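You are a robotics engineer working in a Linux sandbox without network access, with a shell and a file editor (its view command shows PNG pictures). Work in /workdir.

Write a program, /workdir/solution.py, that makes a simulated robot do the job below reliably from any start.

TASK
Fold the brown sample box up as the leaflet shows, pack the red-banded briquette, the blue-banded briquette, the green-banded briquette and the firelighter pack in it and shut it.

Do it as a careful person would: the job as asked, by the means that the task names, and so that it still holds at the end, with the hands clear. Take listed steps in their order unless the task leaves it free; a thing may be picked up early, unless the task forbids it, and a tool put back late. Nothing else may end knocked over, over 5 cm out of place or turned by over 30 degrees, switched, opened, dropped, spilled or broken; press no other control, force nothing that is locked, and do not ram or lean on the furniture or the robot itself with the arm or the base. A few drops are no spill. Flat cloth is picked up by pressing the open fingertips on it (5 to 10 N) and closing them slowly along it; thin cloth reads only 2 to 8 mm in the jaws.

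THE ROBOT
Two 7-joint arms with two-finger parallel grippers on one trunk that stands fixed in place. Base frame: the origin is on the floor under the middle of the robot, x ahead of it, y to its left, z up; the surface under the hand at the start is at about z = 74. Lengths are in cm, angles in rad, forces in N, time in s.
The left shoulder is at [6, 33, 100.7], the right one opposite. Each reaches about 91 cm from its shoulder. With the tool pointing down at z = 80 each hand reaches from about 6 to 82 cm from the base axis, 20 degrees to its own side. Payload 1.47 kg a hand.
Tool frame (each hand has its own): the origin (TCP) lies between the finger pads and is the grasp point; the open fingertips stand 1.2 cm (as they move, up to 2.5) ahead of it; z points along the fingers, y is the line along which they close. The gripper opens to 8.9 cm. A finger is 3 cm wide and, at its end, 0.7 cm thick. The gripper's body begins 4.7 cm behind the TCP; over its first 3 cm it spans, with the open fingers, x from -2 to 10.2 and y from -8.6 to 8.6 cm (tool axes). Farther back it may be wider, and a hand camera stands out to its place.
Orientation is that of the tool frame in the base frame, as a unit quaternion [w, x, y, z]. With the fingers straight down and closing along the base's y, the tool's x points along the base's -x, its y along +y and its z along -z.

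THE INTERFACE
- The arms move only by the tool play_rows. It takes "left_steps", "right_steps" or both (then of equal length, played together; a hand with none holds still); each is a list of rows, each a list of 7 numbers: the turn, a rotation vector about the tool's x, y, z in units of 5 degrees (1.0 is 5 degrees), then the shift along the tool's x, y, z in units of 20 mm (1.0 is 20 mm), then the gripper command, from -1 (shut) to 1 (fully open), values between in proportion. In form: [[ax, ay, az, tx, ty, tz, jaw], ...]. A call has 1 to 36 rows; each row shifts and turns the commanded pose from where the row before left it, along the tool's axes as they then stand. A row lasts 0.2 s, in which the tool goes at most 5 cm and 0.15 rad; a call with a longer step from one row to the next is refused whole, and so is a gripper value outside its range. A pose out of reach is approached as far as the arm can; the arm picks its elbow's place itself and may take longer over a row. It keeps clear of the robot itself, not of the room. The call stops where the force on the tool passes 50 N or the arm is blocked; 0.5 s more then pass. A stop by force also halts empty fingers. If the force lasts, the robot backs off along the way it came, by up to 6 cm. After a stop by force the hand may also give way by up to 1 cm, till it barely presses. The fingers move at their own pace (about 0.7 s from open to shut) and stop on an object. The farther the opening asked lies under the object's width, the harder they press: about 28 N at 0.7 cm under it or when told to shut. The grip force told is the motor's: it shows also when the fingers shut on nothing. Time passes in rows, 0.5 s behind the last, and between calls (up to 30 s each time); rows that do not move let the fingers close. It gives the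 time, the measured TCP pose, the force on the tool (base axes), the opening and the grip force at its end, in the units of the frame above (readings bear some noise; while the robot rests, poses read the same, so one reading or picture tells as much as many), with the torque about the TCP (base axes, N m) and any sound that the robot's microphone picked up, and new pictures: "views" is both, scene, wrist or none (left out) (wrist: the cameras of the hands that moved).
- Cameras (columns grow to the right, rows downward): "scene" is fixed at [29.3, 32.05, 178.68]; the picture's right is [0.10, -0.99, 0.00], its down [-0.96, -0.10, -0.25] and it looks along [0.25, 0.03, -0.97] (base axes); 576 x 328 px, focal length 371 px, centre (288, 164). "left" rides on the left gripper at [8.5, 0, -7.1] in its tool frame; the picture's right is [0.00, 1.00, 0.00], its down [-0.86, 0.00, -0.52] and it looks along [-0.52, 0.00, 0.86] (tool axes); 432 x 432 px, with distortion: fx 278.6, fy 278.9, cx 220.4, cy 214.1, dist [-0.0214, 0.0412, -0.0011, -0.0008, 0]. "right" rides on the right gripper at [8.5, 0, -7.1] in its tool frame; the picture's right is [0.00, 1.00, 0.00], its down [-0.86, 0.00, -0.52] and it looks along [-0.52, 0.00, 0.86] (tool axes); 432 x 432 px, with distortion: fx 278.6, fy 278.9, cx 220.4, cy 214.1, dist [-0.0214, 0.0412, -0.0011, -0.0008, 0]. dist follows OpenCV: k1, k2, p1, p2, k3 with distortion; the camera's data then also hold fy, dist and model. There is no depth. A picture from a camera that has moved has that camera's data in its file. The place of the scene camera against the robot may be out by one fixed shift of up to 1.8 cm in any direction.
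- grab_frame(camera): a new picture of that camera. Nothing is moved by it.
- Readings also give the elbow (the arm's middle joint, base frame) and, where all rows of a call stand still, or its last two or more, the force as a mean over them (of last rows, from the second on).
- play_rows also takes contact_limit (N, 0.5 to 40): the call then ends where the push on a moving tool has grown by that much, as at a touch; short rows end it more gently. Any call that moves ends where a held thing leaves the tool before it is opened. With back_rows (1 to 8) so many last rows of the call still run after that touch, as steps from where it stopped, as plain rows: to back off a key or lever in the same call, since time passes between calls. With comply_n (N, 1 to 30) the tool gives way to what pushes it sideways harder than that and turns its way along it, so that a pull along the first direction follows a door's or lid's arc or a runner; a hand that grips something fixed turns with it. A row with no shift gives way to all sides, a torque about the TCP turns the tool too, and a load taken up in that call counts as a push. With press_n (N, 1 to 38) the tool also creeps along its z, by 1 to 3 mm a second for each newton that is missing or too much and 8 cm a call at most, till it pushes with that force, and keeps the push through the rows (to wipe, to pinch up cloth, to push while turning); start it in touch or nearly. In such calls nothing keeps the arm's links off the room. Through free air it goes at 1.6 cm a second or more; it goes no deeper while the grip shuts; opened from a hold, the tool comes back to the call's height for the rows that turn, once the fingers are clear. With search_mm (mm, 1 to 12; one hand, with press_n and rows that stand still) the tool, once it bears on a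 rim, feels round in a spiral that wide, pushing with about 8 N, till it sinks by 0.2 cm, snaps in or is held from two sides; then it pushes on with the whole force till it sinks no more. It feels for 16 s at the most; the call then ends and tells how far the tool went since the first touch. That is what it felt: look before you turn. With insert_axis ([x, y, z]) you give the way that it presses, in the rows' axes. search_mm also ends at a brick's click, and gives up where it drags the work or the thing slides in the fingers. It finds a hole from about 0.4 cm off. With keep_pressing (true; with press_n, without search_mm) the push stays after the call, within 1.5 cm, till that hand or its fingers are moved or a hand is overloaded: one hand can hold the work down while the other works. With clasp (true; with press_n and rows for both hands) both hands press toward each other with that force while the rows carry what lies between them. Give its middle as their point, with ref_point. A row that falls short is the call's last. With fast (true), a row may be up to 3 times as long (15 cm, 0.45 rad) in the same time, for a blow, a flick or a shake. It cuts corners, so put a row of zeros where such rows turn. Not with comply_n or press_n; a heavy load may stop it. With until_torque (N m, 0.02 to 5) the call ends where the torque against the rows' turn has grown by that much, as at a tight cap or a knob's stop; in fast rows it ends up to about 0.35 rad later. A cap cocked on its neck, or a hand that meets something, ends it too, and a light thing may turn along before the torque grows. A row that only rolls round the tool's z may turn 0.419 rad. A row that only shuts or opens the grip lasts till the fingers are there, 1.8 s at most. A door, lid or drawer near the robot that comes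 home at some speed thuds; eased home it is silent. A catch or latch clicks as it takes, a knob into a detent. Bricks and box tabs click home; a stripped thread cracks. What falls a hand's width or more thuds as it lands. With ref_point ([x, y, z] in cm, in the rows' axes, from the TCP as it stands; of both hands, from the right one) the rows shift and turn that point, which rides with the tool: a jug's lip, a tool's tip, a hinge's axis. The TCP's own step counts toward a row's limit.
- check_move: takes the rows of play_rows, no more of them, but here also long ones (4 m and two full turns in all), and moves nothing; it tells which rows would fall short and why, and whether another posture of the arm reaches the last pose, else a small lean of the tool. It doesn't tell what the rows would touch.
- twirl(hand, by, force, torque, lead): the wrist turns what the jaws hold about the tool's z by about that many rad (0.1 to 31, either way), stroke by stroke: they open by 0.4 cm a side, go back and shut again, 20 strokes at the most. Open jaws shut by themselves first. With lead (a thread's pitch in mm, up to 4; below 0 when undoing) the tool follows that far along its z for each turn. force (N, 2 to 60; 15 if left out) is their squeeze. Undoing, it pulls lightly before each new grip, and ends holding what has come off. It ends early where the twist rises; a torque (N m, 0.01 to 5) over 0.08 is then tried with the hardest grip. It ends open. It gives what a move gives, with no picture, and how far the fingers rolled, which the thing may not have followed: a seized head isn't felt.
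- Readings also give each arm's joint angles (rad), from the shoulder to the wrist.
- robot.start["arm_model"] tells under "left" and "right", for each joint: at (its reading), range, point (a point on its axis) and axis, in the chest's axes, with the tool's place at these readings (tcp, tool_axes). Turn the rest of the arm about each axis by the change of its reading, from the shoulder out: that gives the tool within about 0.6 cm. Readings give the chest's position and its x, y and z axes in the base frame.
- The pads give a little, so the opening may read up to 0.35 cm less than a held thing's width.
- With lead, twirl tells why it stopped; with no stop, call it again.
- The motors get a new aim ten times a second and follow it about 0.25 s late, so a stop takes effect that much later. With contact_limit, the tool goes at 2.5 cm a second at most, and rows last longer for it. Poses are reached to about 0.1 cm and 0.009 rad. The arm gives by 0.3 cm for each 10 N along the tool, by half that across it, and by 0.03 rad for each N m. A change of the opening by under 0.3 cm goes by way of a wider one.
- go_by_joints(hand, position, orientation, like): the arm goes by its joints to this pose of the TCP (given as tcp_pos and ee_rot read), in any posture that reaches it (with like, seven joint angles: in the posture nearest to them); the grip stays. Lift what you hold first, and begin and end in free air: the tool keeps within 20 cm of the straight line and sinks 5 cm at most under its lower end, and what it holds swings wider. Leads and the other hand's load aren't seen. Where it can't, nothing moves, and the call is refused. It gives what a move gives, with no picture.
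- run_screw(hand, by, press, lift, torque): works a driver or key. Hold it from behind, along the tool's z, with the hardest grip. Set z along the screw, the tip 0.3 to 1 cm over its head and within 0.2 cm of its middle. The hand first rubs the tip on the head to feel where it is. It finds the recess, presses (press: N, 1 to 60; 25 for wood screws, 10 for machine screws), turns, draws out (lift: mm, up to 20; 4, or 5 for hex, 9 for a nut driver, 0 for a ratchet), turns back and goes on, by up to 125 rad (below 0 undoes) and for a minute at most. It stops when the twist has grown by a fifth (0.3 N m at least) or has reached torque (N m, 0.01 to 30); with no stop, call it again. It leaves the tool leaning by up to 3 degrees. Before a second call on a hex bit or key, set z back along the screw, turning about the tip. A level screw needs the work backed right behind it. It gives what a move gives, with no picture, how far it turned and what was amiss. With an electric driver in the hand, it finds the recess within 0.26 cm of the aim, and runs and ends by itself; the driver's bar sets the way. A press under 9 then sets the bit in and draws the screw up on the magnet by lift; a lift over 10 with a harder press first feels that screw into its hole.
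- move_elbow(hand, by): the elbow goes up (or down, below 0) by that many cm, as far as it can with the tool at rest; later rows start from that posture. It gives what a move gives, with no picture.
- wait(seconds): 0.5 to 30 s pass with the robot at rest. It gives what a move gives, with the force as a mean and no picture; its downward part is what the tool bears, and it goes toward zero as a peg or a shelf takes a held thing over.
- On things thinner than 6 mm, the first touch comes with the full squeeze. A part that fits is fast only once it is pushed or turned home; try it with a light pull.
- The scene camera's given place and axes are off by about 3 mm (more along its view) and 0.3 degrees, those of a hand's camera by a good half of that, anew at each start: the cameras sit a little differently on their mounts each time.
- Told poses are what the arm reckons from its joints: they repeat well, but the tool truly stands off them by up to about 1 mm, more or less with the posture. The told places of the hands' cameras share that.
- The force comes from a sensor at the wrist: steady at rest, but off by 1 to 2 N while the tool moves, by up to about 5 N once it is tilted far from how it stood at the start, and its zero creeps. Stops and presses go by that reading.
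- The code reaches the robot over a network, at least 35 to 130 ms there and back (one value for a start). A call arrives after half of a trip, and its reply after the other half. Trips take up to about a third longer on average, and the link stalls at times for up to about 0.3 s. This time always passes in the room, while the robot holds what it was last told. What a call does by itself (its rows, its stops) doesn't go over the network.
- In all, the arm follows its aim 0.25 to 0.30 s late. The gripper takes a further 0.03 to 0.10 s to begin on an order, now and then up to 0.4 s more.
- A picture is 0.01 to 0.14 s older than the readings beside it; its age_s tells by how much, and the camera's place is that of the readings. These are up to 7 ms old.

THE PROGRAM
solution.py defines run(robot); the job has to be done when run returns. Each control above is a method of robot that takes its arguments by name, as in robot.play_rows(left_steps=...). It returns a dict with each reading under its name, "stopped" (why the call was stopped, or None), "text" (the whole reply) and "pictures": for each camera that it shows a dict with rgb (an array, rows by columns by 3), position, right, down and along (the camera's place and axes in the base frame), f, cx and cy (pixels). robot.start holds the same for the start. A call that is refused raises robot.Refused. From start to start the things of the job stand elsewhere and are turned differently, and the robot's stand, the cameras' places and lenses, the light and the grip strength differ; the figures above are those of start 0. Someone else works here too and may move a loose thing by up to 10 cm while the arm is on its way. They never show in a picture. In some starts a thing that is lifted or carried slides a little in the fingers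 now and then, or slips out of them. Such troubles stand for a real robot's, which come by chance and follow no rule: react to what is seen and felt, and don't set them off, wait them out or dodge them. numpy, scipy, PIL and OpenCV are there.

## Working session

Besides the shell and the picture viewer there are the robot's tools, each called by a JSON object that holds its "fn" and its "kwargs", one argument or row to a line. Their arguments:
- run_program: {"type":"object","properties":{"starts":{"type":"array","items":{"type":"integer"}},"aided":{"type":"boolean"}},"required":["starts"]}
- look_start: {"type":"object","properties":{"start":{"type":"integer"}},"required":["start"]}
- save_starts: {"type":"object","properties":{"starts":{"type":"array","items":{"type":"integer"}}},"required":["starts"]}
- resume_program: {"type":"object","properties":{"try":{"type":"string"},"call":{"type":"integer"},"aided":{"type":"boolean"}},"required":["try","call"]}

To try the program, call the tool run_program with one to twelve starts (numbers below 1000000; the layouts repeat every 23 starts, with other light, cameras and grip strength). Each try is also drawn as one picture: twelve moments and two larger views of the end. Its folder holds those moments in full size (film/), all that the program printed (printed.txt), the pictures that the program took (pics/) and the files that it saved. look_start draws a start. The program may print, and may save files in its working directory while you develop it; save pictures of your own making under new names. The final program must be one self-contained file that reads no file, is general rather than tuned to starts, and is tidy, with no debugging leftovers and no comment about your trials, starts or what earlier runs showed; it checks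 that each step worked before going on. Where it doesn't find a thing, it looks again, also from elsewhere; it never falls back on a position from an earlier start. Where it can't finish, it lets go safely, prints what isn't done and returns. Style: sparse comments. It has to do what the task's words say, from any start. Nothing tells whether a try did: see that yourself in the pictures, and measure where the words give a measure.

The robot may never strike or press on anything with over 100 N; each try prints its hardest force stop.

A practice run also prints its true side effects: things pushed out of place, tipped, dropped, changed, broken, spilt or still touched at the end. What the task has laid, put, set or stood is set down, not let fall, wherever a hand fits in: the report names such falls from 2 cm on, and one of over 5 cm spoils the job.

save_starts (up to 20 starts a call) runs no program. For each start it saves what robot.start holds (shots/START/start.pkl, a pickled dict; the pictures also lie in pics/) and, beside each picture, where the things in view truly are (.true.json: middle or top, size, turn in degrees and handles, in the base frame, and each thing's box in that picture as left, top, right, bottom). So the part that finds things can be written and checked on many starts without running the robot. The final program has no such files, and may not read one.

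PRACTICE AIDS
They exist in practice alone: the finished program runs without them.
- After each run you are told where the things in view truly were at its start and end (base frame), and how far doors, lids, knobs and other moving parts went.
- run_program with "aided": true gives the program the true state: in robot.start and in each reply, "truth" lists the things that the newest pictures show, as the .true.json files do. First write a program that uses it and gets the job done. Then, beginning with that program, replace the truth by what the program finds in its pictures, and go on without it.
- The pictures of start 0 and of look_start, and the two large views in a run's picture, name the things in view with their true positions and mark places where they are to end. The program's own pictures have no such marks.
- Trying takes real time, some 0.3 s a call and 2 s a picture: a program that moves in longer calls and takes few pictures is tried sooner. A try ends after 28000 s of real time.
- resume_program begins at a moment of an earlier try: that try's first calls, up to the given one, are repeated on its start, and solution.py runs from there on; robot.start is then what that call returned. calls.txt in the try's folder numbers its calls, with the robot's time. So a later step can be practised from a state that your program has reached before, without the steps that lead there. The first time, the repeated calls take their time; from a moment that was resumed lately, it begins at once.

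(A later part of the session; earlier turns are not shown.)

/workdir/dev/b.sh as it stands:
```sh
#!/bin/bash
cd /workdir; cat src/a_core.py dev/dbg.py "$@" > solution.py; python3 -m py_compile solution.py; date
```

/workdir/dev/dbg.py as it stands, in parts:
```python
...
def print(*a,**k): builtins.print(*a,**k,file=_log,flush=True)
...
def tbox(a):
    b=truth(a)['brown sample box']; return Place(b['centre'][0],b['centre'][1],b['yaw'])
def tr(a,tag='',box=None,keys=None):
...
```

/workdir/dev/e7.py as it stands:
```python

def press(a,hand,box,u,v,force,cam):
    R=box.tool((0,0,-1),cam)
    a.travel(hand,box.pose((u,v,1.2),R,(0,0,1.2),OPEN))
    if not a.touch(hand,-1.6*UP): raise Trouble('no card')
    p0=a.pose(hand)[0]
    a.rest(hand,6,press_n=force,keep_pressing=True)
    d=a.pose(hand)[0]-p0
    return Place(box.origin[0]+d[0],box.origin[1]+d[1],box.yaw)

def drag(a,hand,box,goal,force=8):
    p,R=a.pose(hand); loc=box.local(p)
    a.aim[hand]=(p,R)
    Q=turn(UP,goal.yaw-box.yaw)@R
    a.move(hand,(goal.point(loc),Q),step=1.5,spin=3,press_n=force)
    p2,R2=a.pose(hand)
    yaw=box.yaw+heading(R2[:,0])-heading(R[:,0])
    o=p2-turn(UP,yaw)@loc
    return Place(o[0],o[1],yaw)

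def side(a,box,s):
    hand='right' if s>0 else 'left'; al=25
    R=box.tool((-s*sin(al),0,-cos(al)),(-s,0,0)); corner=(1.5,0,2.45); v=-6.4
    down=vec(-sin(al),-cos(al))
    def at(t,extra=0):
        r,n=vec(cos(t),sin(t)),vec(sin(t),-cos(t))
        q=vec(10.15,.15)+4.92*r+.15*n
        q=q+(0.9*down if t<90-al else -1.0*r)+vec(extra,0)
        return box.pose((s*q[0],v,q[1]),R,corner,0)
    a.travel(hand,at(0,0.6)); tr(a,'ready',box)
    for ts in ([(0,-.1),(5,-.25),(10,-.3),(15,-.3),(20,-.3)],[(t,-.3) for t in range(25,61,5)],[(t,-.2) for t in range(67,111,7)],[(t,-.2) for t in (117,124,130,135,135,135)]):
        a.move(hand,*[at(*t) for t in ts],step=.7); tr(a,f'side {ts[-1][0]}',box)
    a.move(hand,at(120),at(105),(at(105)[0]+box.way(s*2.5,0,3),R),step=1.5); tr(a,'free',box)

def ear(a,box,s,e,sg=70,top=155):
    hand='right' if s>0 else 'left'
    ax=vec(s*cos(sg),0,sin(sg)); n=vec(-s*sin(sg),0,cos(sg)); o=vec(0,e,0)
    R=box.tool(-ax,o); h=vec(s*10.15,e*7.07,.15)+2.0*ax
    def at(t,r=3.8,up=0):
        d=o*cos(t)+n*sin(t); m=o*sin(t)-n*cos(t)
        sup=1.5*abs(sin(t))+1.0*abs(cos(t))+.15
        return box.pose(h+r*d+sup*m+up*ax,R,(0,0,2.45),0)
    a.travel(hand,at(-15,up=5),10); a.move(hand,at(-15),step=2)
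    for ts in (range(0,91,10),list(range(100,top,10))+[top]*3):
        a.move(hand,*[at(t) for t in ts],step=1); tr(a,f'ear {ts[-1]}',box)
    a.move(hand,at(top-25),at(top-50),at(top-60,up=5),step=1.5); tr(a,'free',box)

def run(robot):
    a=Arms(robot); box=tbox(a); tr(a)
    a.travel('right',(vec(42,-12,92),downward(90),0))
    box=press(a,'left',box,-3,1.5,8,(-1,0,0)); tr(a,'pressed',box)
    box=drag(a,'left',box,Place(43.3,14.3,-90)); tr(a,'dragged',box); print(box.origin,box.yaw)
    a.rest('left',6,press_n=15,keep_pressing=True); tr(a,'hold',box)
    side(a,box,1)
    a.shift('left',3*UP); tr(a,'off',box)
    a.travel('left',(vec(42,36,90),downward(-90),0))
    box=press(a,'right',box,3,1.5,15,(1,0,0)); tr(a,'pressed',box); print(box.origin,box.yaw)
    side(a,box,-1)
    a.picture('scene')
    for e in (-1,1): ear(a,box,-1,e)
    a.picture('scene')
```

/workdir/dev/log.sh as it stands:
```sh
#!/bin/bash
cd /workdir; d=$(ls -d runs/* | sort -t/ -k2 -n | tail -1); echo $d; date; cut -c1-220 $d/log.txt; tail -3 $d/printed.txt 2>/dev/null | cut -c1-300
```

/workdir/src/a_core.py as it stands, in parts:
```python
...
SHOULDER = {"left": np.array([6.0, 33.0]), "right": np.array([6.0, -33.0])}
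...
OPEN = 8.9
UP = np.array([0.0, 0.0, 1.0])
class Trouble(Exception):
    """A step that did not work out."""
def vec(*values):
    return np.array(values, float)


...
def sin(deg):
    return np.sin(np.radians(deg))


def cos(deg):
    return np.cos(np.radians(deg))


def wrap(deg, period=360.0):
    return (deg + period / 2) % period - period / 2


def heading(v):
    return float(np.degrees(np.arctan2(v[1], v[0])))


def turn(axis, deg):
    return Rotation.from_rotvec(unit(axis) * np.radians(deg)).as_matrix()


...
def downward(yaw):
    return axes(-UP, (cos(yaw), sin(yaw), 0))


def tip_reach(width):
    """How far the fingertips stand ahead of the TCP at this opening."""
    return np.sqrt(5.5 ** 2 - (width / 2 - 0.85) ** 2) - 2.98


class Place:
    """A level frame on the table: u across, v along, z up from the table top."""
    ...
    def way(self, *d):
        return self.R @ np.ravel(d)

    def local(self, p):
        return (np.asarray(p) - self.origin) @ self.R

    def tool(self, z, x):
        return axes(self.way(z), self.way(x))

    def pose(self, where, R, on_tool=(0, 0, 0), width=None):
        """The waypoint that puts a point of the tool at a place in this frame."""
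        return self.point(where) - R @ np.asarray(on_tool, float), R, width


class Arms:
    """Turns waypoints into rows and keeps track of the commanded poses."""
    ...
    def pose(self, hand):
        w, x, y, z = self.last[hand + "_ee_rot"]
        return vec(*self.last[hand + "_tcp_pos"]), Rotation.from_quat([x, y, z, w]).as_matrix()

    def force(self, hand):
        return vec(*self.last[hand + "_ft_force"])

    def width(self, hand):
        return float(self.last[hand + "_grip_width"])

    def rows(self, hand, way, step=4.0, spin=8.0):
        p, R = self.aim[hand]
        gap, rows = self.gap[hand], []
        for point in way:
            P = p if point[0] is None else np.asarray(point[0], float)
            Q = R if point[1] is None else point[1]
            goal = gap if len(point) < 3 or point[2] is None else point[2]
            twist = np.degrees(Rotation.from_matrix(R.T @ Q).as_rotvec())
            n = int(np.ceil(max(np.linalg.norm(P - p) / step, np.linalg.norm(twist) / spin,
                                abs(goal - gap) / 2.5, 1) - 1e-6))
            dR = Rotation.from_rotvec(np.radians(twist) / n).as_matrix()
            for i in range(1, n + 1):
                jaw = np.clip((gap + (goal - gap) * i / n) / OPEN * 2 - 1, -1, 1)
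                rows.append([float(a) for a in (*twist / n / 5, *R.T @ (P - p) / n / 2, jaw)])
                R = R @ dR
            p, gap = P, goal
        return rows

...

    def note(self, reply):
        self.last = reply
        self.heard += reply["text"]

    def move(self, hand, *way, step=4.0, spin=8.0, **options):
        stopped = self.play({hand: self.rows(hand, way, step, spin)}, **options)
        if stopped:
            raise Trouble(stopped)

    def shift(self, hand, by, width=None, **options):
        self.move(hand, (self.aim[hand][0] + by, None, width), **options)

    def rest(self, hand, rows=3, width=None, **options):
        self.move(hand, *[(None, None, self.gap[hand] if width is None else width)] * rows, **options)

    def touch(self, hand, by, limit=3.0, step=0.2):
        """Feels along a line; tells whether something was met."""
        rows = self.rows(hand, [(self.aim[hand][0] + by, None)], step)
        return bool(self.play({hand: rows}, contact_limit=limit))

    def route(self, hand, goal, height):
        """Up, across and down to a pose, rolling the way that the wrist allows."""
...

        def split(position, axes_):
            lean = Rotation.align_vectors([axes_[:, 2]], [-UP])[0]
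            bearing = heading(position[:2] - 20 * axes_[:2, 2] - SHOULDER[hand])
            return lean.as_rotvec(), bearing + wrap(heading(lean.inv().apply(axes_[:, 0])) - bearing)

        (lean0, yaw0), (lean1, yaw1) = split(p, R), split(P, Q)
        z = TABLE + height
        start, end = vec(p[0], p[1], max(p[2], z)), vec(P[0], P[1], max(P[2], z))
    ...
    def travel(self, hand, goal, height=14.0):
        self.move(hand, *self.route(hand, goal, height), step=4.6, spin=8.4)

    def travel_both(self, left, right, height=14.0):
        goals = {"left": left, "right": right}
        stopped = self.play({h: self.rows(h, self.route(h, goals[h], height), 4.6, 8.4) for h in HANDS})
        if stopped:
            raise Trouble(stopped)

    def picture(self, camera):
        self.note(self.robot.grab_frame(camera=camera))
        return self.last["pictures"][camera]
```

```bash
cd /workdir && python3 - <<'E'
s=open('src/a_core.py').read()
i=s.index('    def rows(self'); j=s.index('    def note(self')
s=s[:i]+'''    def path(self, hand, way, step=4.0, spin=8.0):
        """One (position, axes, opening) for each row along the waypoints."""
        (p, R), gap, path = self.aim[hand], self.gap[hand], []
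        for point in way:
            P = p if point[0] is None else np.asarray(point[0], float)
            Q = R if point[1] is None else point[1]
            goal = gap if len(point) < 3 or point[2] is None else point[2]
            twist = Rotation.from_matrix(R.T @ Q).as_rotvec()
            n = int(np.ceil(max(np.linalg.norm(P - p) / step, np.degrees(np.linalg.norm(twist)) / spin,
                                abs(goal - gap) / 2.5, 1) - 1e-6))
            for t in np.arange(1, n + 1) / n:
                path.append((p + (P - p) * t, R @ Rotation.from_rotvec(twist * t).as_matrix(), gap + (goal - gap) * t))
            p, R, gap = P, Q, goal
        return path

    def rows(self, hand, path):
        (p, R), rows = self.aim[hand], []
        for P, Q, gap in path:
            twist = np.degrees(Rotation.from_matrix(R.T @ Q).as_rotvec())
            rows.append([float(a) for a in (*twist / 5, *(P - p) @ R / 2, np.clip(gap / OPEN * 2 - 1, -1, 1))])
            p, R = P, Q
        return rows

    def play(self, paths, carrying=False, **options):
        """Plays paths for one or both hands; returns why they were stopped, or None."""
        while any(paths.values()):
            n = min(36, max(map(len, paths.values())))
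            part = {h: (p + [p[-1]] * n)[:n] for h, p in paths.items() if p}
            self.note(self.robot.play_rows(**{h + "_steps": self.rows(h, p) for h, p in part.items()}, **options))
            stopped = self.last["stopped"]
            row = re.search(r"row (\\d+)", stopped or "")
            done = min(n, int(row[1])) if row else n
            for hand, path in part.items():
                p, R, self.gap[hand] = path[done - 1]
                miss, load = np.linalg.norm(p - self.pose(hand)[0]), np.linalg.norm(self.force(hand))
                adrift = self.last["stopped"] or "press_n" in options or (miss > 0.25 and load < 2)
                self.aim[hand] = self.pose(hand) if adrift else (p, R)
                if not stopped and "press_n" not in options and miss > 1.8 + 0.09 * load:
                    self.aim[hand] = self.pose(hand)
                    stopped = f"the {hand} hand fell {miss:.1f} cm short"
            if not stopped:
                paths = {h: p[n:] for h, p in paths.items()}
            elif "held thing left" in stopped and not carrying:
                paths = {h: self.path(h, (part[h] + paths[h][n:])[done - 1:], 4.9, 8.5) for h in part}
            else:
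                return stopped
        return None

'''+s[j:]
s=s.replace("stopped = self.play({hand: self.rows(hand, way, step, spin)}, **options)","stopped = self.play({hand: self.path(hand, way, step, spin)}, **options)")
s=s.replace('''        rows = self.rows(hand, [(self.aim[hand][0] + by, None)], step)
        return bool(self.play({hand: rows}, contact_limit=limit))''','''        path = self.path(hand, [(self.aim[hand][0] + by, None)], step)
        return bool(self.play({hand: path}, contact_limit=limit))''')
s=s.replace("{h: self.rows(h, self.route(","{h: self.path(h, self.route(")
s="import re\n\n"+s
open('src/a_core.py','w').write(s)
e=open('dev/e7.py').read()
i=e.index('def side('); j=e.index('def run(')
open('dev/f1.py','w').write('''
def press(a,hand,box,u,v,force,cam):
    R=box.tool((0,0,-1),cam)
    a.travel(hand,box.pose((u,v,1.2),R,(0,0,1.2),OPEN),8)
    if not a.touch(hand,-1.6*UP): raise Trouble('no card')
    a.rest(hand,6,press_n=force,keep_pressing=True)

def drag(a,hand,goal,cam,at=(0,4),force=8):
    for k in range(5):
        box=tbox(a); d=goal.origin-box.origin; dy=wrap(goal.yaw-box.yaw)
        if np.linalg.norm(d)<.35 and abs(dy)<1.5: break
        if k==0: press(a,hand,box,*at,force,cam); box=tbox(a)
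        p,R=a.pose(hand); loc=box.local(p); m=goal.point(loc)-p
        m=m@R; m=R@(m*vec(1.6,1.2,0))
        a.move(hand,(p+m,turn(UP,1.2*dy)@R),step=1.2,spin=3,press_n=force,keep_pressing=True)
        tr(a,'drag'); print('  moved',a.pose(hand)[0]-p,'at',tbox(a).local(a.pose(hand)[0]))
    a.shift(hand,2*UP)
    return tbox(a)

'''+e[i:j])
E
cat > dev/e9.py <<'E'

def run(robot):
    a=Arms(robot); box=tbox(a); tr(a)
    a.travel('right',(vec(42,-12,92),downward(90),0))
    box=drag(a,'left',Place(43.3,14.3,-90),(-1,0,0),(-3,7))
    press(a,'left',box,-3,1.5,15,(-1,0,0)); box=tbox(a); tr(a,'hold',box)
    side(a,box,1)
    a.shift('left',3*UP); tr(a,'off',box); box=tbox(a)
    a.travel('left',(vec(42,36,90),downward(-90),0))
    press(a,'right',box,3,1.5,15,(1,0,0)); box=tbox(a); tr(a,'pressed',box)
    side(a,box,-1)
    a.picture('scene')
    for e in (-1,1): ear(a,box,-1,e)
    a.picture('scene')
E
dev/b.sh dev/f1.py dev/e9.py
```

```text
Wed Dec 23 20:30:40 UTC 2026
```

{"fn": "run_program", "kwargs": {
  "starts": [0],
  "aided": true
}}

```text
start 0: the program crashed; ended at 85 s after 36 calls; force stops 0; side effects: sample box is still touched; picture: runs/016_start0/film.png
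truly, at the start (base frame, cm): brown sample box middle [54.4, 17.7, 74.1], turned -95.0 degrees; red-banded briquette middle [46.5, 36.4, 75.7], turned -24.0 degrees; brown sample box inside top [54.5, 17.6, 74.3], turned -95.0 degrees; blue-banded briquette middle [53.5, 46.6, 75.7], turned -35.0 degrees; green-banded briquette middle [66.3, 36.1, 75.7], turned -9.0 degrees; firelighter pack middle [70.2, 46.2, 75.3], turned -40.0 degrees; brown sample box right front ear middle [43.3, 6.0, 74.1], turned to -0.0 degrees (shut 90.0, open 0.0); brown sample box right side middle [53.2, 5.1, 74.1], turned to 0.0 degrees (shut 90.0, open 0.0); brown sample box front wall middle [44.5, 18.5, 74.1], turned to -0.0 degrees (shut 90.0, open 0.0); brown sample box wall top middle [41.7, 18.8, 74.1], turned to -0.0 degrees (shut 90.0, open 0.0); brown sample box inner wall middle [39.0, 19.0, 74.1], turned to -0.0 degrees (shut 90.0, open 0.0); brown sample box right back ear middle [63.0, 4.2, 74.1], turned to 0.0 degrees (shut 90.0, open 0.0); brown sample box back wall middle [64.2, 16.8, 74.1], turned to -0.0 degrees (shut 90.0, open 0.0); brown sample box left front ear middle [45.5, 31.1, 74.1], turned to -0.0 degrees (shut 90.0, open 0.0); brown sample box right lid wing middle [72.8, 4.4, 74.1], turned to 0.0 degrees (shut 90.0, open 0.0); brown sample box left side middle [55.5, 30.2, 74.1], turned to 0.0 degrees (shut 90.0, open 0.0)
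truly, at the end (base frame, cm): brown sample box middle [43.8, 14.4, 74.1], turned -90.0 degrees; red-banded briquette middle [46.5, 36.4, 75.7], turned -24.0 degrees; brown sample box inside top [44.0, 14.4, 74.3], turned -90.0 degrees; blue-banded briquette middle [53.5, 46.6, 75.7], turned -35.0 degrees; green-banded briquette middle [66.3, 36.1, 75.7], turned -9.0 degrees; firelighter pack middle [70.2, 46.2, 75.3], turned -40.0 degrees; brown sample box left front ear middle [36.1, 23.2, 77.7], turned to 76.5 degrees (shut 90.0, open 0.0); brown sample box right side middle [43.8, 3.3, 76.4], turned to 68.3 degrees (shut 90.0, open 0.0); brown sample box left side middle [43.8, 25.7, 76.3], turned to 61.2 degrees (shut 90.0, open 0.0); brown sample box back wall middle [53.7, 14.4, 74.1], turned to 0.0 degrees (shut 90.0, open 0.0); brown sample box right back ear middle [53.7, 3.3, 76.4], turned to 0.0 degrees (shut 90.0, open 0.0); brown sample box front wall middle [34.0, 14.4, 74.1], turned to -0.2 degrees (shut 90.0, open 0.0); brown sample box right front ear middle [33.8, 3.3, 76.4], turned to -0.0 degrees (shut 90.0, open 0.0); brown sample box wall top middle [31.2, 14.4, 74.1], turned to -0.0 degrees (shut 90.0, open 0.0); brown sample box left back ear middle [53.7, 25.7, 76.3], turned to 0.0 degrees (shut 90.0, open 0.0); brown sample box inner wall middle [28.4, 14.4, 74.1], turned to -0.0 degrees (shut 90.0, open 0.0)
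truly, parts that move: brown sample box right front ear turns from 90 (shut) to 0 (open) degrees: -0 at the start, -0 to -0 on the way, -0 at the end; brown sample box right side turns from 90 (shut) to 0 (open) degrees: 0 at the start, 0 to 133.9 on the way, 68.3 at the end; brown sample box front wall turns from 90 (shut) to 0 (open) degrees: -0 at the start, -0.2 to -0 on the way, -0.2 at the end; brown sample box wall top turns from 90 (shut) to 0 (open) degrees: -0 at the start, -0 to -0 on the way, -0 at the end; brown sample box inner wall turns from 90 (shut) to 0 (open) degrees: -0 at the start, -0 to -0 on the way, -0 at the end; brown sample box right back ear turns from 90 (shut) to 0 (open) degrees: 0 at the start, 0 to 0.2 on the way, 0 at the end; brown sample box back wall turns from 90 (shut) to 0 (open) degrees: -0 at the start, -0 to -0 on the way, 0 at the end; brown sample box left front ear turns from 90 (shut) to 0 (open) degrees: -0 at the start, -0 to 147.2 on the way, 76.5 at the end
Traceback (most recent call last):
  File "solution.py", line 284, in run
    for e in (-1,1): ear(a,box,-1,e)
                     ~~~^^^^^^^^^^^^
  File "solution.py", line 267, in ear
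    a.travel(hand,at(-15,up=5),10); a.move(hand,at(-15),step=2)
    ~~~~~~~~^^^^^^^^^^^^^^^^^^^^^^
  File "solution.py", line 195, in travel
    self.move(hand, *self.route(hand, goal, height), step=4.6, spin=8.4)
    ~~~~~~~~~^^^^^^^^^^^^^^^^^^^^^^^^^^^^^^^^^^^^^^^^^^^^^^^^^^^^^^^^^^^
  File "solution.py", line 160, in move
    raise Trouble(stopped)
<run_path>.Trouble: the left hand fell 14.8 cm short
```

```bash
cd /workdir && dev/log.sh
```

```text
runs/016_start0
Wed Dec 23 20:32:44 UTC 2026
0s  box(54.4,17.7,-95)
15s drag box(46.7,13.9,-91) lF[2.8 1.1 7.7]
  moved [-13.36  -4.65  -0.05] at [-1.59  1.66  1.44]
17s drag box(44.2,14.2,-90) lF[ 3.2 -1.2  7.9]
  moved [-4.15  0.62  0.  ] at [-1.88  0.04  1.44]
18s drag box(43.5,14.3,-90) lF[ 3.4 -0.6  8.6]
  moved [-1.09  0.13 -0.01] at [-1.91 -0.35  1.43]
24s hold box(43.5,14.3,-90) lF[-3.4 -4.3 16.1]
27s ready box(43.5,14.2,-90) lF[-2.6 -1.8 12.6]
28s side 20 box(43.5,14.3,-90) RS=18 lF[-3.5 -2.4 16. ] rF[ 5.2 -0.2 -3.1]
30s side 60 box(43.5,14.3,-90) RS=60 lF[-3.6 -2.  14.9] rF[ 4.4 -0.8 -0.2]
32s side 109 box(43.6,14.3,-90) RS=108 lF[-3.4 -2.1 15.5] rF[ 3.5 -0.4  0.6]
34s side 135 box(43.6,14.3,-90) RS=134 lF[-3.5 -2.2 15.4] rF[ 3.2 -0.   0.8]
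36s free box(43.6,14.3,-90) RS=68 lF[-3.6 -2.2 14.9]
37s off box(43.6,14.3,-90) RS=68
54s pressed box(43.7,14.4,-90) RS=68 rF[ 3.6 -4.  15. ]
56s ready box(43.7,14.4,-90) RS=68 rF[ 2.6 -3.1 14.3]
57s side 20 box(43.7,14.3,-90) RS=68 LS=20 lF[-5.8  0.1 -2.4] rF[ 3.8 -2.1 14.4]
60s side 60 box(43.7,14.3,-90) RS=68 LS=62 lF[-2.7  0.1 -2.2] rF[ 3.4 -2.  14.2]
62s side 109 box(43.8,14.3,-90) RS=68 LS=109 lF[-2.9 -0.2  0.6] rF[ 3.4 -1.7 13.7]
63s side 135 box(43.8,14.3,-90) RS=68 LS=134 lF[-2.6 -0.7  1.1] rF[ 3.5 -2.2 14.1]
65s free box(43.8,14.3,-90) RS=68 LS=69 rF[ 3.1 -2.  15.6]
78s ear 90 box(43.8,14.4,-90) RS=68 LS=79 LFE=88 rF[ 2.  -1.5 14.8]
80s ear 155 box(43.8,14.4,-90) RS=68 LS=62 LFE=147 lF[0.3 0.3 0.7] rF[ 1.6 -1.3 14.3]
82s free box(43.8,14.4,-90) RS=68 LS=61 LFE=77 rF[ 2.2 -1.7 16.4]
  File "solution.py", line 160, in move
    raise Trouble(stopped)
<run_path>.Trouble: the left hand fell 14.8 cm short
```

```bash
cd /workdir
python3 - <<'E'
import pickle,numpy as np
np.set_printoptions(precision=3,suppress=True)
s=pickle.load(open('shots/0/start.pkl','rb'))
print(s.keys())
for h in ('left','right'):
    m=s['arm_model'][h]
    print(h, m if not isinstance(m,dict) else '')
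    for k,v in m.items():
        if isinstance(v,list) and isinstance(v[0],dict):
            for j in v: print(j)
        else: print(k,v)
E
```

```text
dict_keys(['stopped', 'text', 'clock', 'left_tcp_pos', 'left_ee_rot', 'left_ft_force', 'left_moment', 'left_grip_width', 'left_grip_force', 'left_joint angles', 'left_elbow', 'right_tcp_pos', 'right_ee_rot', 'right_ft_force', 'right_moment', 'right_grip_width', 'right_grip_force', 'right_joint angles', 'right_elbow', 'chest position', 'chest axes', 'pictures', 'arm_model'])
left 
at [-1.08158, -0.41399, 0.43424, 2.07432, 0.17139, 1.44862, 2.44084]
range [[-3.05433, 3.05433], [-2.02458, 2.05949], [-3.05433, 3.05433], [-0.05236, 3.15905], [-3.05433, 3.05433], [-1.65806, 3.10669], [-3.05433, 3.05433]]
point [[6.0, 33.0, 0.0], [6.0, 33.0, 0.0], [0.46, 22.6, 26.83], [4.46, 25.41, 28.74], [32.0, 46.93, 32.13], [32.0, 46.93, 32.13], [37.8, 51.83, 22.43]]
axis [[0.0, 0.0, -1.0], [-0.8827, 0.4699, 0.0], [0.189, 0.3551, -0.9155], [-0.6198, 0.7663, 0.1692], [-0.7583, -0.6403, 0.1222], [-0.6451, 0.7641, 0.0], [0.0002, 0.0002, 1.0]]
slides [False, False, False, False, False, False, False]
tcp [37.8, 51.83, 7.45]
tool_axes [[-1.0, -0.0004, 0.0002], [-0.0004, 1.0, -0.0002], [-0.0002, -0.0002, -1.0]]
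right 
at [0.68836, 0.26948, 0.08203, 1.67063, -0.02286, 1.20288, -2.36719]
range [[-3.05433, 3.05433], [-2.02458, 2.05949], [-3.05433, 3.05433], [-0.05236, 3.15905], [-3.05433, 3.05433], [-1.65806, 3.10669], [-3.05433, 3.05433]]
point [[6.0, -33.0, 0.0], [6.0, -33.0, 0.0], [12.02, -28.04, 28.24], [15.65, -24.51, 26.85], [40.57, -0.3, 21.75], [40.57, -0.3, 21.75], [45.99, 5.02, 12.04]]
axis [[0.0, 0.0, 1.0], [-0.6353, 0.7723, 0.0], [0.2056, 0.1691, 0.9639], [-0.6942, 0.7194, 0.0218], [0.6659, 0.6535, -0.36], [-0.7003, 0.7138, 0.0005], [-0.0006, 0.0, -1.0]]
slides [False, False, False, False, False, False, False]
tcp [45.98, 5.02, -2.94]
tool_axes [[-1.0, -0.0015, 0.0006], [-0.0015, 1.0, 0.0], [-0.0006, 0.0, -1.0]]
```

```bash
cd /workdir && python3 - <<'E'
s=open('src/a_core.py').read()
s=s.replace('''        def split(position, axes_):
            lean = Rotation.align_vectors([axes_[:, 2]], [-UP])[0]
            bearing = heading(position[:2] - 20 * axes_[:2, 2] - SHOULDER[hand])
            return lean.as_rotvec(), bearing + wrap(heading(lean.inv().apply(axes_[:, 0])) - bearing)

        (lean0, yaw0), (lean1, yaw1) = split(p, R), split(P, Q)
''','''        def split(position, axes_, roll):
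            lean = Rotation.align_vectors([axes_[:, 2]], [-UP])[0]
            near = heading(position[:2] - 20 * axes_[:2, 2] - SHOULDER[hand]) + roll
            return lean.as_rotvec(), near + wrap(heading(lean.inv().apply(axes_[:, 0])) - near)

        wrist = np.degrees(self.last[hand + "_joint angles"][6]) * (1 if hand == "left" else -1)
        (lean0, yaw0), (lean1, yaw1) = split(p, R, wrist), split(P, Q, 0)
''')
open('src/a_core.py','w').write(s)
e=open('dev/f1.py').read()
i=e.index('def ear(')
open('dev/f1.py','w').write(e[:i]+'''def ear(a,box,s,e,sg=70,top=150):
    hand='right' if s>0 else 'left'
    ax=vec(s*cos(sg),0,sin(sg)); n=vec(-s*sin(sg),0,cos(sg)); o=vec(0,e,0)
    R=box.tool(-ax,-n); h=vec(s*10.15,e*7.07,.15)
    def at(t,r=3.8,up=0):
        d=o*cos(t)+n*sin(t); m=o*sin(t)-n*cos(t)
        sup=0.6*abs(sin(t))+1.5*abs(cos(t))+.15
        return box.pose(h+r*d+sup*m+(up+np.interp(t,(0,60),(2.6,1.0)))*ax,R,(0,0,2.45),0)
    a.travel(hand,at(-10,up=4),9); 
    a.move(hand,at(-10),step=2)
    for ts in (range(0,91,10),list(range(100,top,10))+[top]*3):
        a.move(hand,*[at(t) for t in ts],step=1); tr(a,f'ear {ts[-1]}',box)
    a.move(hand,at(top-25),at(top-50),at(top-65),at(top-75,up=5.5),step=1.5); tr(a,'free',box)

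def pinch(a,box,s,v=2.5,force=12):
    hand='right' if s>0 else 'left'
    R=box.tool((0,0,-1),(0,1,0))
    def at(u,z,w): return box.pose((s*u,v,z),R,(0,0,tip_reach(w)),w)
    a.travel(hand,at(11.4,6.5,5.5),9)
    a.move(hand,at(11.4,.9,5.5),at(10.15,.8,1.2),at(10.15,.8,1.2),step=1.5)
    if not a.touch(hand,-1.0*UP): raise Trouble('no base')
    a.rest(hand,4,width=0,press_n=force,keep_pressing=True)
    a.rest(hand,3,press_n=force,keep_pressing=True)

def carry(a,hand,box,goal,**o):
    p,R=a.aim[hand]; loc=box.local(p); rel=box.R.T@R; way=[]
    n=int(abs(goal.yaw-box.yaw)/6)+1
    for t in np.arange(1,n+1)/n:
        m=Place(*(box.origin+(goal.origin-box.origin)*t)[:2],box.yaw+(goal.yaw-box.yaw)*t)
        way.append((m.point(loc),m.R@rel))
    a.move(hand,*way,step=1.5,**o)

def front(a,box,hand='left',u=2.0):
    s=1 if hand=='right' else -1; al=30; w=5.5
    def tool(al): return box.tool((0,sin(al),-cos(al)),(s,0,0))
    sg=np.sign((tool(0)[:,1]@box.way(0,1,0)))
    H=vec(-7.4,.15)
    def lift(t,extra=0):
        d,m=vec(-cos(t),sin(t)),vec(-sin(t),-cos(t))
        q=H+(10.2+extra)*d+.15*m
        return box.pose((u,*q),tool(al),(0,sg*1.2,0.2),0)
    def push(t,r,al):
        d,m=vec(-cos(t),sin(t)),vec(-sin(t),-cos(t))
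        q=H+r*d+.3*m
        return box.pose((u,*q),tool(al),(0,sg*.6,2.45),0)
    a.travel(hand,lift(0,.8),9); tr(a,'ready',box)
    a.move(hand,*[lift(t,-.2) for t in range(0,31,5)],step=1); tr(a,'lift30',box)
    a.move(hand,*[lift(t,-.3) for t in range(35,56,5)],step=1); tr(a,'lift55',box)
    a.move(hand,*[push(t,8,np.interp(t,(60,90),(al,10))) for t in range(65,96,5)],step=1); tr(a,'push95',box)
    C=vec(-7.07,5.07)
    def roll(f,r=3.4,w=w):
        d,m=vec(sin(f),cos(f)),vec(-cos(f),sin(f))
        q=C+r*d+.55*m
        return box.pose((u,*q),tool(np.interp(f,(0,60),(10,0))),(0,sg*(w/2+.33),tip_reach(w)-.3),w)
    a.move(hand,roll(15),roll(15),roll(15),step=1); tr(a,'open',box)
    for fs in ((30,40,50),(60,70,80,90),(100,110,120),(130,140,150)):
        a.move(hand,*[roll(f) for f in fs],step=.6); tr(a,f'roll {fs[-1]}',box)
        a.picture('scene')
    def clamp(w): return box.pose((u,-7.07,1.8),tool(0),(0,0,tip_reach(w)),w)
    for w in (3.5,2.2,1.3,0):
        a.move(hand,clamp(w),clamp(w),step=.6); tr(a,f'clamp {w} {a.width(hand)}',box)
    a.move(hand,clamp(3),clamp(3)); a.shift(hand,7*UP); tr(a,'free',box)
''')
E
cat > dev/e10.py <<'E'

def run(robot):
    a=Arms(robot); box=tbox(a); tr(a)
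    a.travel('left',(vec(40,40,95),downward(90),0))
    box=drag(a,'right',Place(43.3,14.3,-90),(1,0,0),(3,7))
    press(a,'right',box,4,1.5,15,(1,0,0)); box=tbox(a); tr(a,'hold',box)
    side(a,box,-1)
    a.shift('right',3*UP)
    a.travel('right',(vec(42,-8,90),downward(90),0))
    press(a,'left',box,-5,1.5,15,(-1,0,0)); box=tbox(a); tr(a,'pressed',box)
    side(a,box,1)
    for e in (-1,1): ear(a,box,1,e)
    pinch(a,box,1); box=tbox(a); tr(a,'pinched',box); print(box.local(a.pose('right')[0]),a.width('right'))
    a.shift('left',9*UP)
    for e in (-1,1): ear(a,box,-1,e)
    a.picture('scene')
    carry(a,'right',box,Place(48,14.3,-90),press_n=3); a.rest('right',5,press_n=12,keep_pressing=True); box=tbox(a); tr(a,'moved',box)
    front(a,box)
    a.picture('scene')
E
dev/b.sh dev/f1.py dev/e10.py
```

```text
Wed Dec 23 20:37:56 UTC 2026
```

{"fn": "run_program", "kwargs": {
  "starts": [0],
  "aided": true
}}

```text
start 0: the program crashed; ended at 138 s after 61 calls; force stops 0; side effects: sample box is still touched; sample box right side is still touched; picture: runs/017_start0/film.png
truly, at the start (base frame, cm): brown sample box middle [54.4, 17.7, 74.1], turned -95.0 degrees; red-banded briquette middle [46.5, 36.4, 75.7], turned -24.0 degrees; brown sample box inside top [54.5, 17.6, 74.3], turned -95.0 degrees; blue-banded briquette middle [53.5, 46.6, 75.7], turned -35.0 degrees; green-banded briquette middle [66.3, 36.1, 75.7], turned -9.0 degrees; firelighter pack middle [70.2, 46.2, 75.3], turned -40.0 degrees; brown sample box right front ear middle [43.3, 6.0, 74.1], turned to -0.0 degrees (shut 90.0, open 0.0); brown sample box right side middle [53.2, 5.1, 74.1], turned to 0.0 degrees (shut 90.0, open 0.0); brown sample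 box front wall middle [44.5, 18.5, 74.1], turned to -0.0 degrees (shut 90.0, open 0.0); brown sample box wall top middle [41.7, 18.8, 74.1], turned to -0.0 degrees (shut 90.0, open 0.0); brown sample box inner wall middle [39.0, 19.0, 74.1], turned to -0.0 degrees (shut 90.0, open 0.0); brown sample box right back ear middle [63.0, 4.2, 74.1], turned to 0.0 degrees (shut 90.0, open 0.0); brown sample box back wall middle [64.2, 16.8, 74.1], turned to -0.0 degrees (shut 90.0, open 0.0); brown sample box left front ear middle [45.5, 31.1, 74.1], turned to -0.0 degrees (shut 90.0, open 0.0); brown sample box right lid wing middle [72.8, 4.4, 74.1], turned to 0.0 degrees (shut 90.0, open 0.0); brown sample box left side middle [55.5, 30.2, 74.1], turned to 0.0 degrees (shut 90.0, open 0.0)
truly, at the end (base frame, cm): brown sample box middle [48.2, 14.4, 74.1], turned -90.0 degrees; red-banded briquette middle [46.5, 36.4, 75.7], turned -24.0 degrees; brown sample box inside top [48.4, 14.4, 74.3], turned -90.0 degrees; blue-banded briquette middle [53.5, 46.6, 75.7], turned -35.0 degrees; green-banded briquette middle [66.3, 36.1, 75.7], turned -9.0 degrees; firelighter pack middle [70.2, 46.2, 75.3], turned -40.0 degrees; brown sample box right side middle [48.1, 4.2, 76.6], turned to 89.6 degrees (shut 90.0, open 0.0); brown sample box right back ear middle [55.8, 6.8, 76.6], turned to 77.8 degrees (shut 90.0, open 0.0); brown sample box inner wall middle [32.8, 14.5, 74.2], turned to -0.0 degrees (shut 90.0, open 0.0); brown sample box right front ear middle [40.4, 7.1, 76.6], turned to 76.6 degrees (shut 90.0, open 0.0); brown sample box wall top middle [35.6, 14.5, 74.2], turned to -0.0 degrees (shut 90.0, open 0.0); brown sample box front wall middle [38.3, 14.4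, 74.2], turned to -0.0 degrees (shut 90.0, open 0.0); brown sample box back wall middle [58.1, 14.3, 74.1], turned to 0.1 degrees (shut 90.0, open 0.0); brown sample box left front ear middle [40.4, 23.1, 77.6], turned to 73.7 degrees (shut 90.0, open 0.0); brown sample box right lid wing middle [67.7, 2.7, 74.2], turned to 0.1 degrees (shut 90.0, open 0.0); brown sample box left back ear middle [56.0, 23.1, 77.5], turned to 76.5 degrees (shut 90.0, open 0.0)
truly, parts that move: brown sample box right front ear turns from 90 (shut) to 0 (open) degrees: -0 at the start, -0.4 to 147.3 on the way, 76.6 at the end; brown sample box right side turns from 90 (shut) to 0 (open) degrees: 0 at the start, 0 to 134.4 on the way, 89.6 at the end; brown sample box front wall turns from 90 (shut) to 0 (open) degrees: -0 at the start, -0.2 to -0 on the way, -0 at the end; brown sample box wall top turns from 90 (shut) to 0 (open) degrees: -0 at the start, -0 to -0 on the way, -0 at the end; brown sample box inner wall turns from 90 (shut) to 0 (open) degrees: -0 at the start, -0 to -0 on the way, -0 at the end; brown sample box right back ear turns from 90 (shut) to 0 (open) degrees: 0 at the start, -0.4 to 150.5 on the way, 77.8 at the end; brown sample box back wall turns from 90 (shut) to 0 (open) degrees: -0 at the start, -0 to 0.1 on the way, 0.1 at the end; brown sample box left front ear turns from 90 (shut) to 0 (open) degrees: -0 at the start, -0 to 142.8 on the way, 73.7 at the end
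Traceback (most recent call last):
  File "solution.py", line 339, in run
    front(a,box)
    ~~~~~^^^^^^^
  File "solution.py", line 305, in front
    a.travel(hand,lift(0,.8),9); tr(a,'ready',box)
    ~~~~~~~~^^^^^^^^^^^^^^^^^^^
  File "solution.py", line 196, in travel
    self.move(hand, *self.route(hand, goal, height), step=4.6, spin=8.4)
    ~~~~~~~~~^^^^^^^^^^^^^^^^^^^^^^^^^^^^^^^^^^^^^^^^^^^^^^^^^^^^^^^^^^^
  File "solution.py", line 160, in move
    raise Trouble(stopped)
<run_path>.Trouble: the left hand fell 8.3 cm short
```

```bash
cd /workdir && dev/log.sh
```

```text
runs/017_start0
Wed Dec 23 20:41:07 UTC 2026
0s  box(54.4,17.7,-95)
20s drag box(47.0,14.8,-97) rF[3.7 1.2 8.6]
  moved [-12.6   -4.68  -0.09] at [5.14 2.11 1.41]
21s drag box(44.3,14.6,-94) rF[ 2.7 -1.9  9.2]
  moved [-3.69 -0.58  0.02] at [5.69 0.88 1.43]
22s drag box(43.7,14.5,-93) rF[ 3.5 -0.4  7.5]
  moved [-0.69 -0.24  0.  ] at [5.85 0.7  1.43]
23s drag box(43.6,14.5,-92) rF[ 1.5 -0.3  9.2]
  moved [-0.19 -0.29 -0.04] at [6.16 0.52 1.39]
24s drag box(43.5,14.5,-92) rF[2.  0.7 7.9]
  moved [-0.1  -0.21  0.03] at [6.37 0.52 1.42]
31s hold box(43.5,14.5,-92) rF[ 3.5 -2.5 14.4]
37s ready box(43.6,14.6,-92) rF[ 3.6 -2.4 14.6]
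39s side 20 box(43.6,14.5,-92) LS=19 lF[-7.9 -0.8 -1.9] rF[ 4.7 -2.  14.4]
41s side 60 box(43.6,14.5,-92) LS=62 lF[-3.7  1.1 -0.5] rF[ 4.4 -2.  14.2]
43s side 109 box(43.6,14.5,-92) LS=109 lF[-3.6  1.  -0.5] rF[ 4.4 -2.  14.2]
45s side 135 box(43.6,14.5,-92) LS=134 lF[-2.8  0.1  1.4] rF[ 4.3 -2.  14.3]
46s free box(43.6,14.5,-92) LS=68 rF[ 4.  -1.7 14. ]
64s pressed box(43.6,14.5,-92) LS=68 lF[-0.3 -2.1 15.3]
66s ready box(43.6,14.5,-92) LS=68 lF[ 0.1 -2.  15.3]
68s side 20 box(43.6,14.5,-92) RS=16 LS=68 lF[-1. -2. 15.] rF[ 4.5 -0.3 -3.3]
70s side 60 box(43.7,14.6,-92) RS=60 LS=68 lF[-2.7 -2.2 15.7] rF[ 3.9 -0.4 -0.3]
72s side 109 box(43.7,14.6,-92) RS=108 LS=68 lF[-2.6 -2.1 15.3] rF[ 3.4 -0.8  0.5]
74s side 135 box(43.7,14.6,-92) RS=134 LS=68 lF[-2.7 -1.9 15.1] rF[ 3.9 -0.4  1.4]
76s free box(43.7,14.6,-92) RS=69 LS=68 lF[-2.7 -1.5 14. ]
85s ear 90 box(43.7,14.5,-92) RS=76 LS=68 RFE=103 lF[-1.5 -1.5 14.7] rF[ 0.1 -1.4 -0.3]
88s ear 150 box(43.8,14.5,-92) RS=66 LS=68 RFE=147 lF[-1.1 -1.5 14.9]
90s free box(43.8,14.5,-92) RS=65 LS=68 RFE=77 lF[-1.5 -1.5 14.7]
96s ear 90 box(43.8,14.5,-92) RS=77 LS=68 RBE=110 lF[-1.2 -1.2 14. ] rF[0.1 1.2 0.1]
98s ear 150 box(43.8,14.5,-92) RS=66 LS=68 RFE=77 RBE=150 lF[-1.1 -1.2 14.5] rF[-0.8  0.1 -0.1]
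100s free box(43.8,14.5,-92) RS=64 LS=68 RFE=77 RBE=78 lF[-0.8 -1.1 13.8]
110s pinched box(43.8,14.5,-92) RS=90 LS=68 RFE=77 RBE=78 lF[-0.9 -0.3 13.2] rF[ 6.5 -4.1 13. ]
[10.13  2.31  2.72] 0.32
117s ear 90 box(44.0,14.8,-92) RS=89 LS=75 RFE=77 LFE=98 RBE=78 rF[ 2.4 -1.5 12. ]
120s ear 150 box(44.1,14.8,-92) RS=89 LS=67 RFE=77 LFE=143 RBE=78 lF[0.7 0.1 0.6] rF[ 1.9 -1.  11.6]
122s free box(44.1,14.8,-92) RS=89 LS=64 RFE=77 LFE=74 RBE=78 rF[ 1.8 -0.5 11.6]
128s ear 90 box(44.1,14.8,-92) RS=89 LS=75 RFE=77 LFE=74 RBE=78 LBE=109 lF[0.3 1.  0.5] rF[ 1.2 -1.4 11.8]
130s ear 150 box(44.1,14.8,-92) RS=89 LS=66 RFE=77 LFE=74 RBE=78 LBE=148 lF[0.7 0.8 0.9] rF[ 1.1 -1.1 11.4]
132s free box(44.1,14.8,-92) RS=89 LS=64 RFE=77 RBE=78 LBE=77 rF[ 0.9 -0.8 10.9]
135s moved box(48.2,14.4,-90) RS=90 LS=64 RFE=77 LFE=74 RBE=78 LBE=76 rF[ 1.7 -3.1 11.2]
  File "solution.py", line 160, in move
    raise Trouble(stopped)
<run_path>.Trouble: the left hand fell 8.3 cm short
```

```bash
cd /workdir && tail -8 runs/017_start0/calls.txt; cat > dev/e11.py <<'E'

def chk(a,hand,goal,h=9):
    path=a.path(hand,a.route(hand,goal,h),12,25)
    r=a.robot.check_move(**{hand+'_steps':a.rows(hand,path)})
    return r['text'][:330].replace('\n',' ')
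def run(robot):
    a=Arms(robot); tr(a)
    print(a.last['left_joint angles'],a.last['right_joint angles'],a.pose('left')[0])
    for hand,cam in (('left',-1),('left',1),('right',-1),('right',1)):
      for x,y in ((30,12),(34,12),(34,6),(29,8),(29,18),(29,0)):
        for al in (0,15,30):
            box=Place(x,y,-90)
            R=box.tool((0,sin(al),-cos(al)),(cam,0,0))
            print(hand,cam,x,y,al,chk(a,hand,box.pose((0,0,0),R))) if hand=='left' and cam==-1 else None
E
dev/b.sh dev/f1.py dev/e11.py
```

```text
54 124.8 s play_rows
55 127.6 s play_rows
56 129.8 s play_rows
57 132.0 s play_rows
58 132.1 s grab_frame
59 133.6 s play_rows
60 135.2 s play_rows
61 138.1 s play_rows
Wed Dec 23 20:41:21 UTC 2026
```

{"fn": "resume_program", "kwargs": {
  "try": "017_start0",
  "call": 60,
  "aided": true
}}

```text
start 0: the program ran to its end; ended at 137 s after 18 calls; force stops 0; side effects: sample box is still touched; sample box right side is still touched; picture: runs/018_start0/film.png
truly, at the start (base frame, cm): brown sample box middle [54.4, 17.7, 74.1], turned -95.0 degrees; red-banded briquette middle [46.5, 36.4, 75.7], turned -24.0 degrees; brown sample box inside top [54.5, 17.6, 74.3], turned -95.0 degrees; blue-banded briquette middle [53.5, 46.6, 75.7], turned -35.0 degrees; green-banded briquette middle [66.3, 36.1, 75.7], turned -9.0 degrees; firelighter pack middle [70.2, 46.2, 75.3], turned -40.0 degrees; brown sample box right front ear middle [43.3, 6.0, 74.1], turned to -0.0 degrees (shut 90.0, open 0.0); brown sample box right side middle [53.2, 5.1, 74.1], turned to 0.0 degrees (shut 90.0, open 0.0); brown sample box front wall middle [44.5, 18.5, 74.1], turned to -0.0 degrees (shut 90.0, open 0.0); brown sample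 box wall top middle [41.7, 18.8, 74.1], turned to -0.0 degrees (shut 90.0, open 0.0); brown sample box inner wall middle [39.0, 19.0, 74.1], turned to -0.0 degrees (shut 90.0, open 0.0); brown sample box right back ear middle [63.0, 4.2, 74.1], turned to 0.0 degrees (shut 90.0, open 0.0); brown sample box back wall middle [64.2, 16.8, 74.1], turned to -0.0 degrees (shut 90.0, open 0.0); brown sample box left front ear middle [45.5, 31.1, 74.1], turned to -0.0 degrees (shut 90.0, open 0.0); brown sample box right lid wing middle [72.8, 4.4, 74.1], turned to 0.0 degrees (shut 90.0, open 0.0); brown sample box left side middle [55.5, 30.2, 74.1], turned to 0.0 degrees (shut 90.0, open 0.0)
truly, at the end (base frame, cm): brown sample box middle [48.2, 14.4, 74.1], turned -90.0 degrees; red-banded briquette middle [46.5, 36.4, 75.7], turned -24.0 degrees; brown sample box inside top [48.4, 14.4, 74.3], turned -90.0 degrees; blue-banded briquette middle [53.5, 46.6, 75.7], turned -35.0 degrees; green-banded briquette middle [66.3, 36.1, 75.7], turned -9.0 degrees; firelighter pack middle [70.2, 46.2, 75.3], turned -40.0 degrees; brown sample box right side middle [48.1, 4.2, 76.6], turned to 89.6 degrees (shut 90.0, open 0.0); brown sample box right back ear middle [55.8, 6.8, 76.6], turned to 77.8 degrees (shut 90.0, open 0.0); brown sample box left back ear middle [56.0, 23.1, 77.5], turned to 76.5 degrees (shut 90.0, open 0.0); brown sample box left side middle [48.3, 25.6, 76.4], turned to 64.0 degrees (shut 90.0, open 0.0); brown sample box right front ear middle [40.4, 7.1, 76.6], turned to 76.6 degrees (shut 90.0, open 0.0); brown sample box back wall middle [58.1, 14.3, 74.1], turned to 0.1 degrees (shut 90.0, open 0.0); brown sample box left front ear middle [40.4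, 23.1, 77.6], turned to 73.7 degrees (shut 90.0, open 0.0); brown sample box front wall middle [38.3, 14.4, 74.2], turned to -0.0 degrees (shut 90.0, open 0.0); brown sample box right lid wing middle [67.6, 2.7, 74.2], turned to 0.1 degrees (shut 90.0, open 0.0); brown sample box left lid wing middle [67.8, 25.8, 74.2], turned to 0.2 degrees (shut 90.0, open 0.0)
truly, parts that move: brown sample box right front ear turns from 90 (shut) to 0 (open) degrees: -0 at the start, -0.4 to 147.3 on the way, 76.6 at the end; brown sample box right side turns from 90 (shut) to 0 (open) degrees: 0 at the start, 0 to 134.4 on the way, 89.6 at the end; brown sample box front wall turns from 90 (shut) to 0 (open) degrees: -0 at the start, -0.2 to -0 on the way, -0 at the end; brown sample box wall top turns from 90 (shut) to 0 (open) degrees: -0 at the start, -0 to -0 on the way, -0 at the end; brown sample box inner wall turns from 90 (shut) to 0 (open) degrees: -0 at the start, -0 to -0 on the way, -0 at the end; brown sample box right back ear turns from 90 (shut) to 0 (open) degrees: 0 at the start, -0.4 to 150.5 on the way, 77.8 at the end; brown sample box back wall turns from 90 (shut) to 0 (open) degrees: -0 at the start, -0 to 0.1 on the way, 0.1 at the end; brown sample box left front ear turns from 90 (shut) to 0 (open) degrees: -0 at the start, -0 to 142.8 on the way, 73.7 at the end
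```

```bash
cd /workdir && cat runs/018*/log.txt | cut -c1-400
```

```text
135s  box(48.2,14.4,-90) RS=90 LS=64 RFE=77 LFE=74 RBE=78 LBE=76 rF[-3.1 -1.7 11.2]
[0.098, 0.232, -0.035, 2.176, 0.504, 0.792, 1.232] [0.808, 0.627, -0.126, 1.778, 0.115, 0.735, 0.628] [53.31 24.17 83.64]
left -1 30 12 0 every row is in reach
left -1 30 12 15 every row is in reach
left -1 30 12 30 every row is in reach
left -1 34 12 0 every row is in reach
left -1 34 12 15 every row is in reach
left -1 34 12 30 every row is in reach
left -1 34 6 0 every row is in reach
left -1 34 6 15 every row is in reach
left -1 34 6 30 every row is in reach
left -1 29 8 0 every row is in reach
left -1 29 8 15 every row is in reach
left -1 29 8 30 every row is in reach
left -1 29 18 0 every row is in reach
left -1 29 18 15 every row is in reach
left -1 29 18 30 left hand would fall short: row 7 (row 7: joint 4, 7 at its end (1 is at the shoulder); short by 9.0 cm and 0.0 rad; another posture of the arm reaches the last pose)
left -1 29 0 0 every row is in reach
left -1 29 0 15 every row is in reach
left -1 29 0 30 every row is in reach
```

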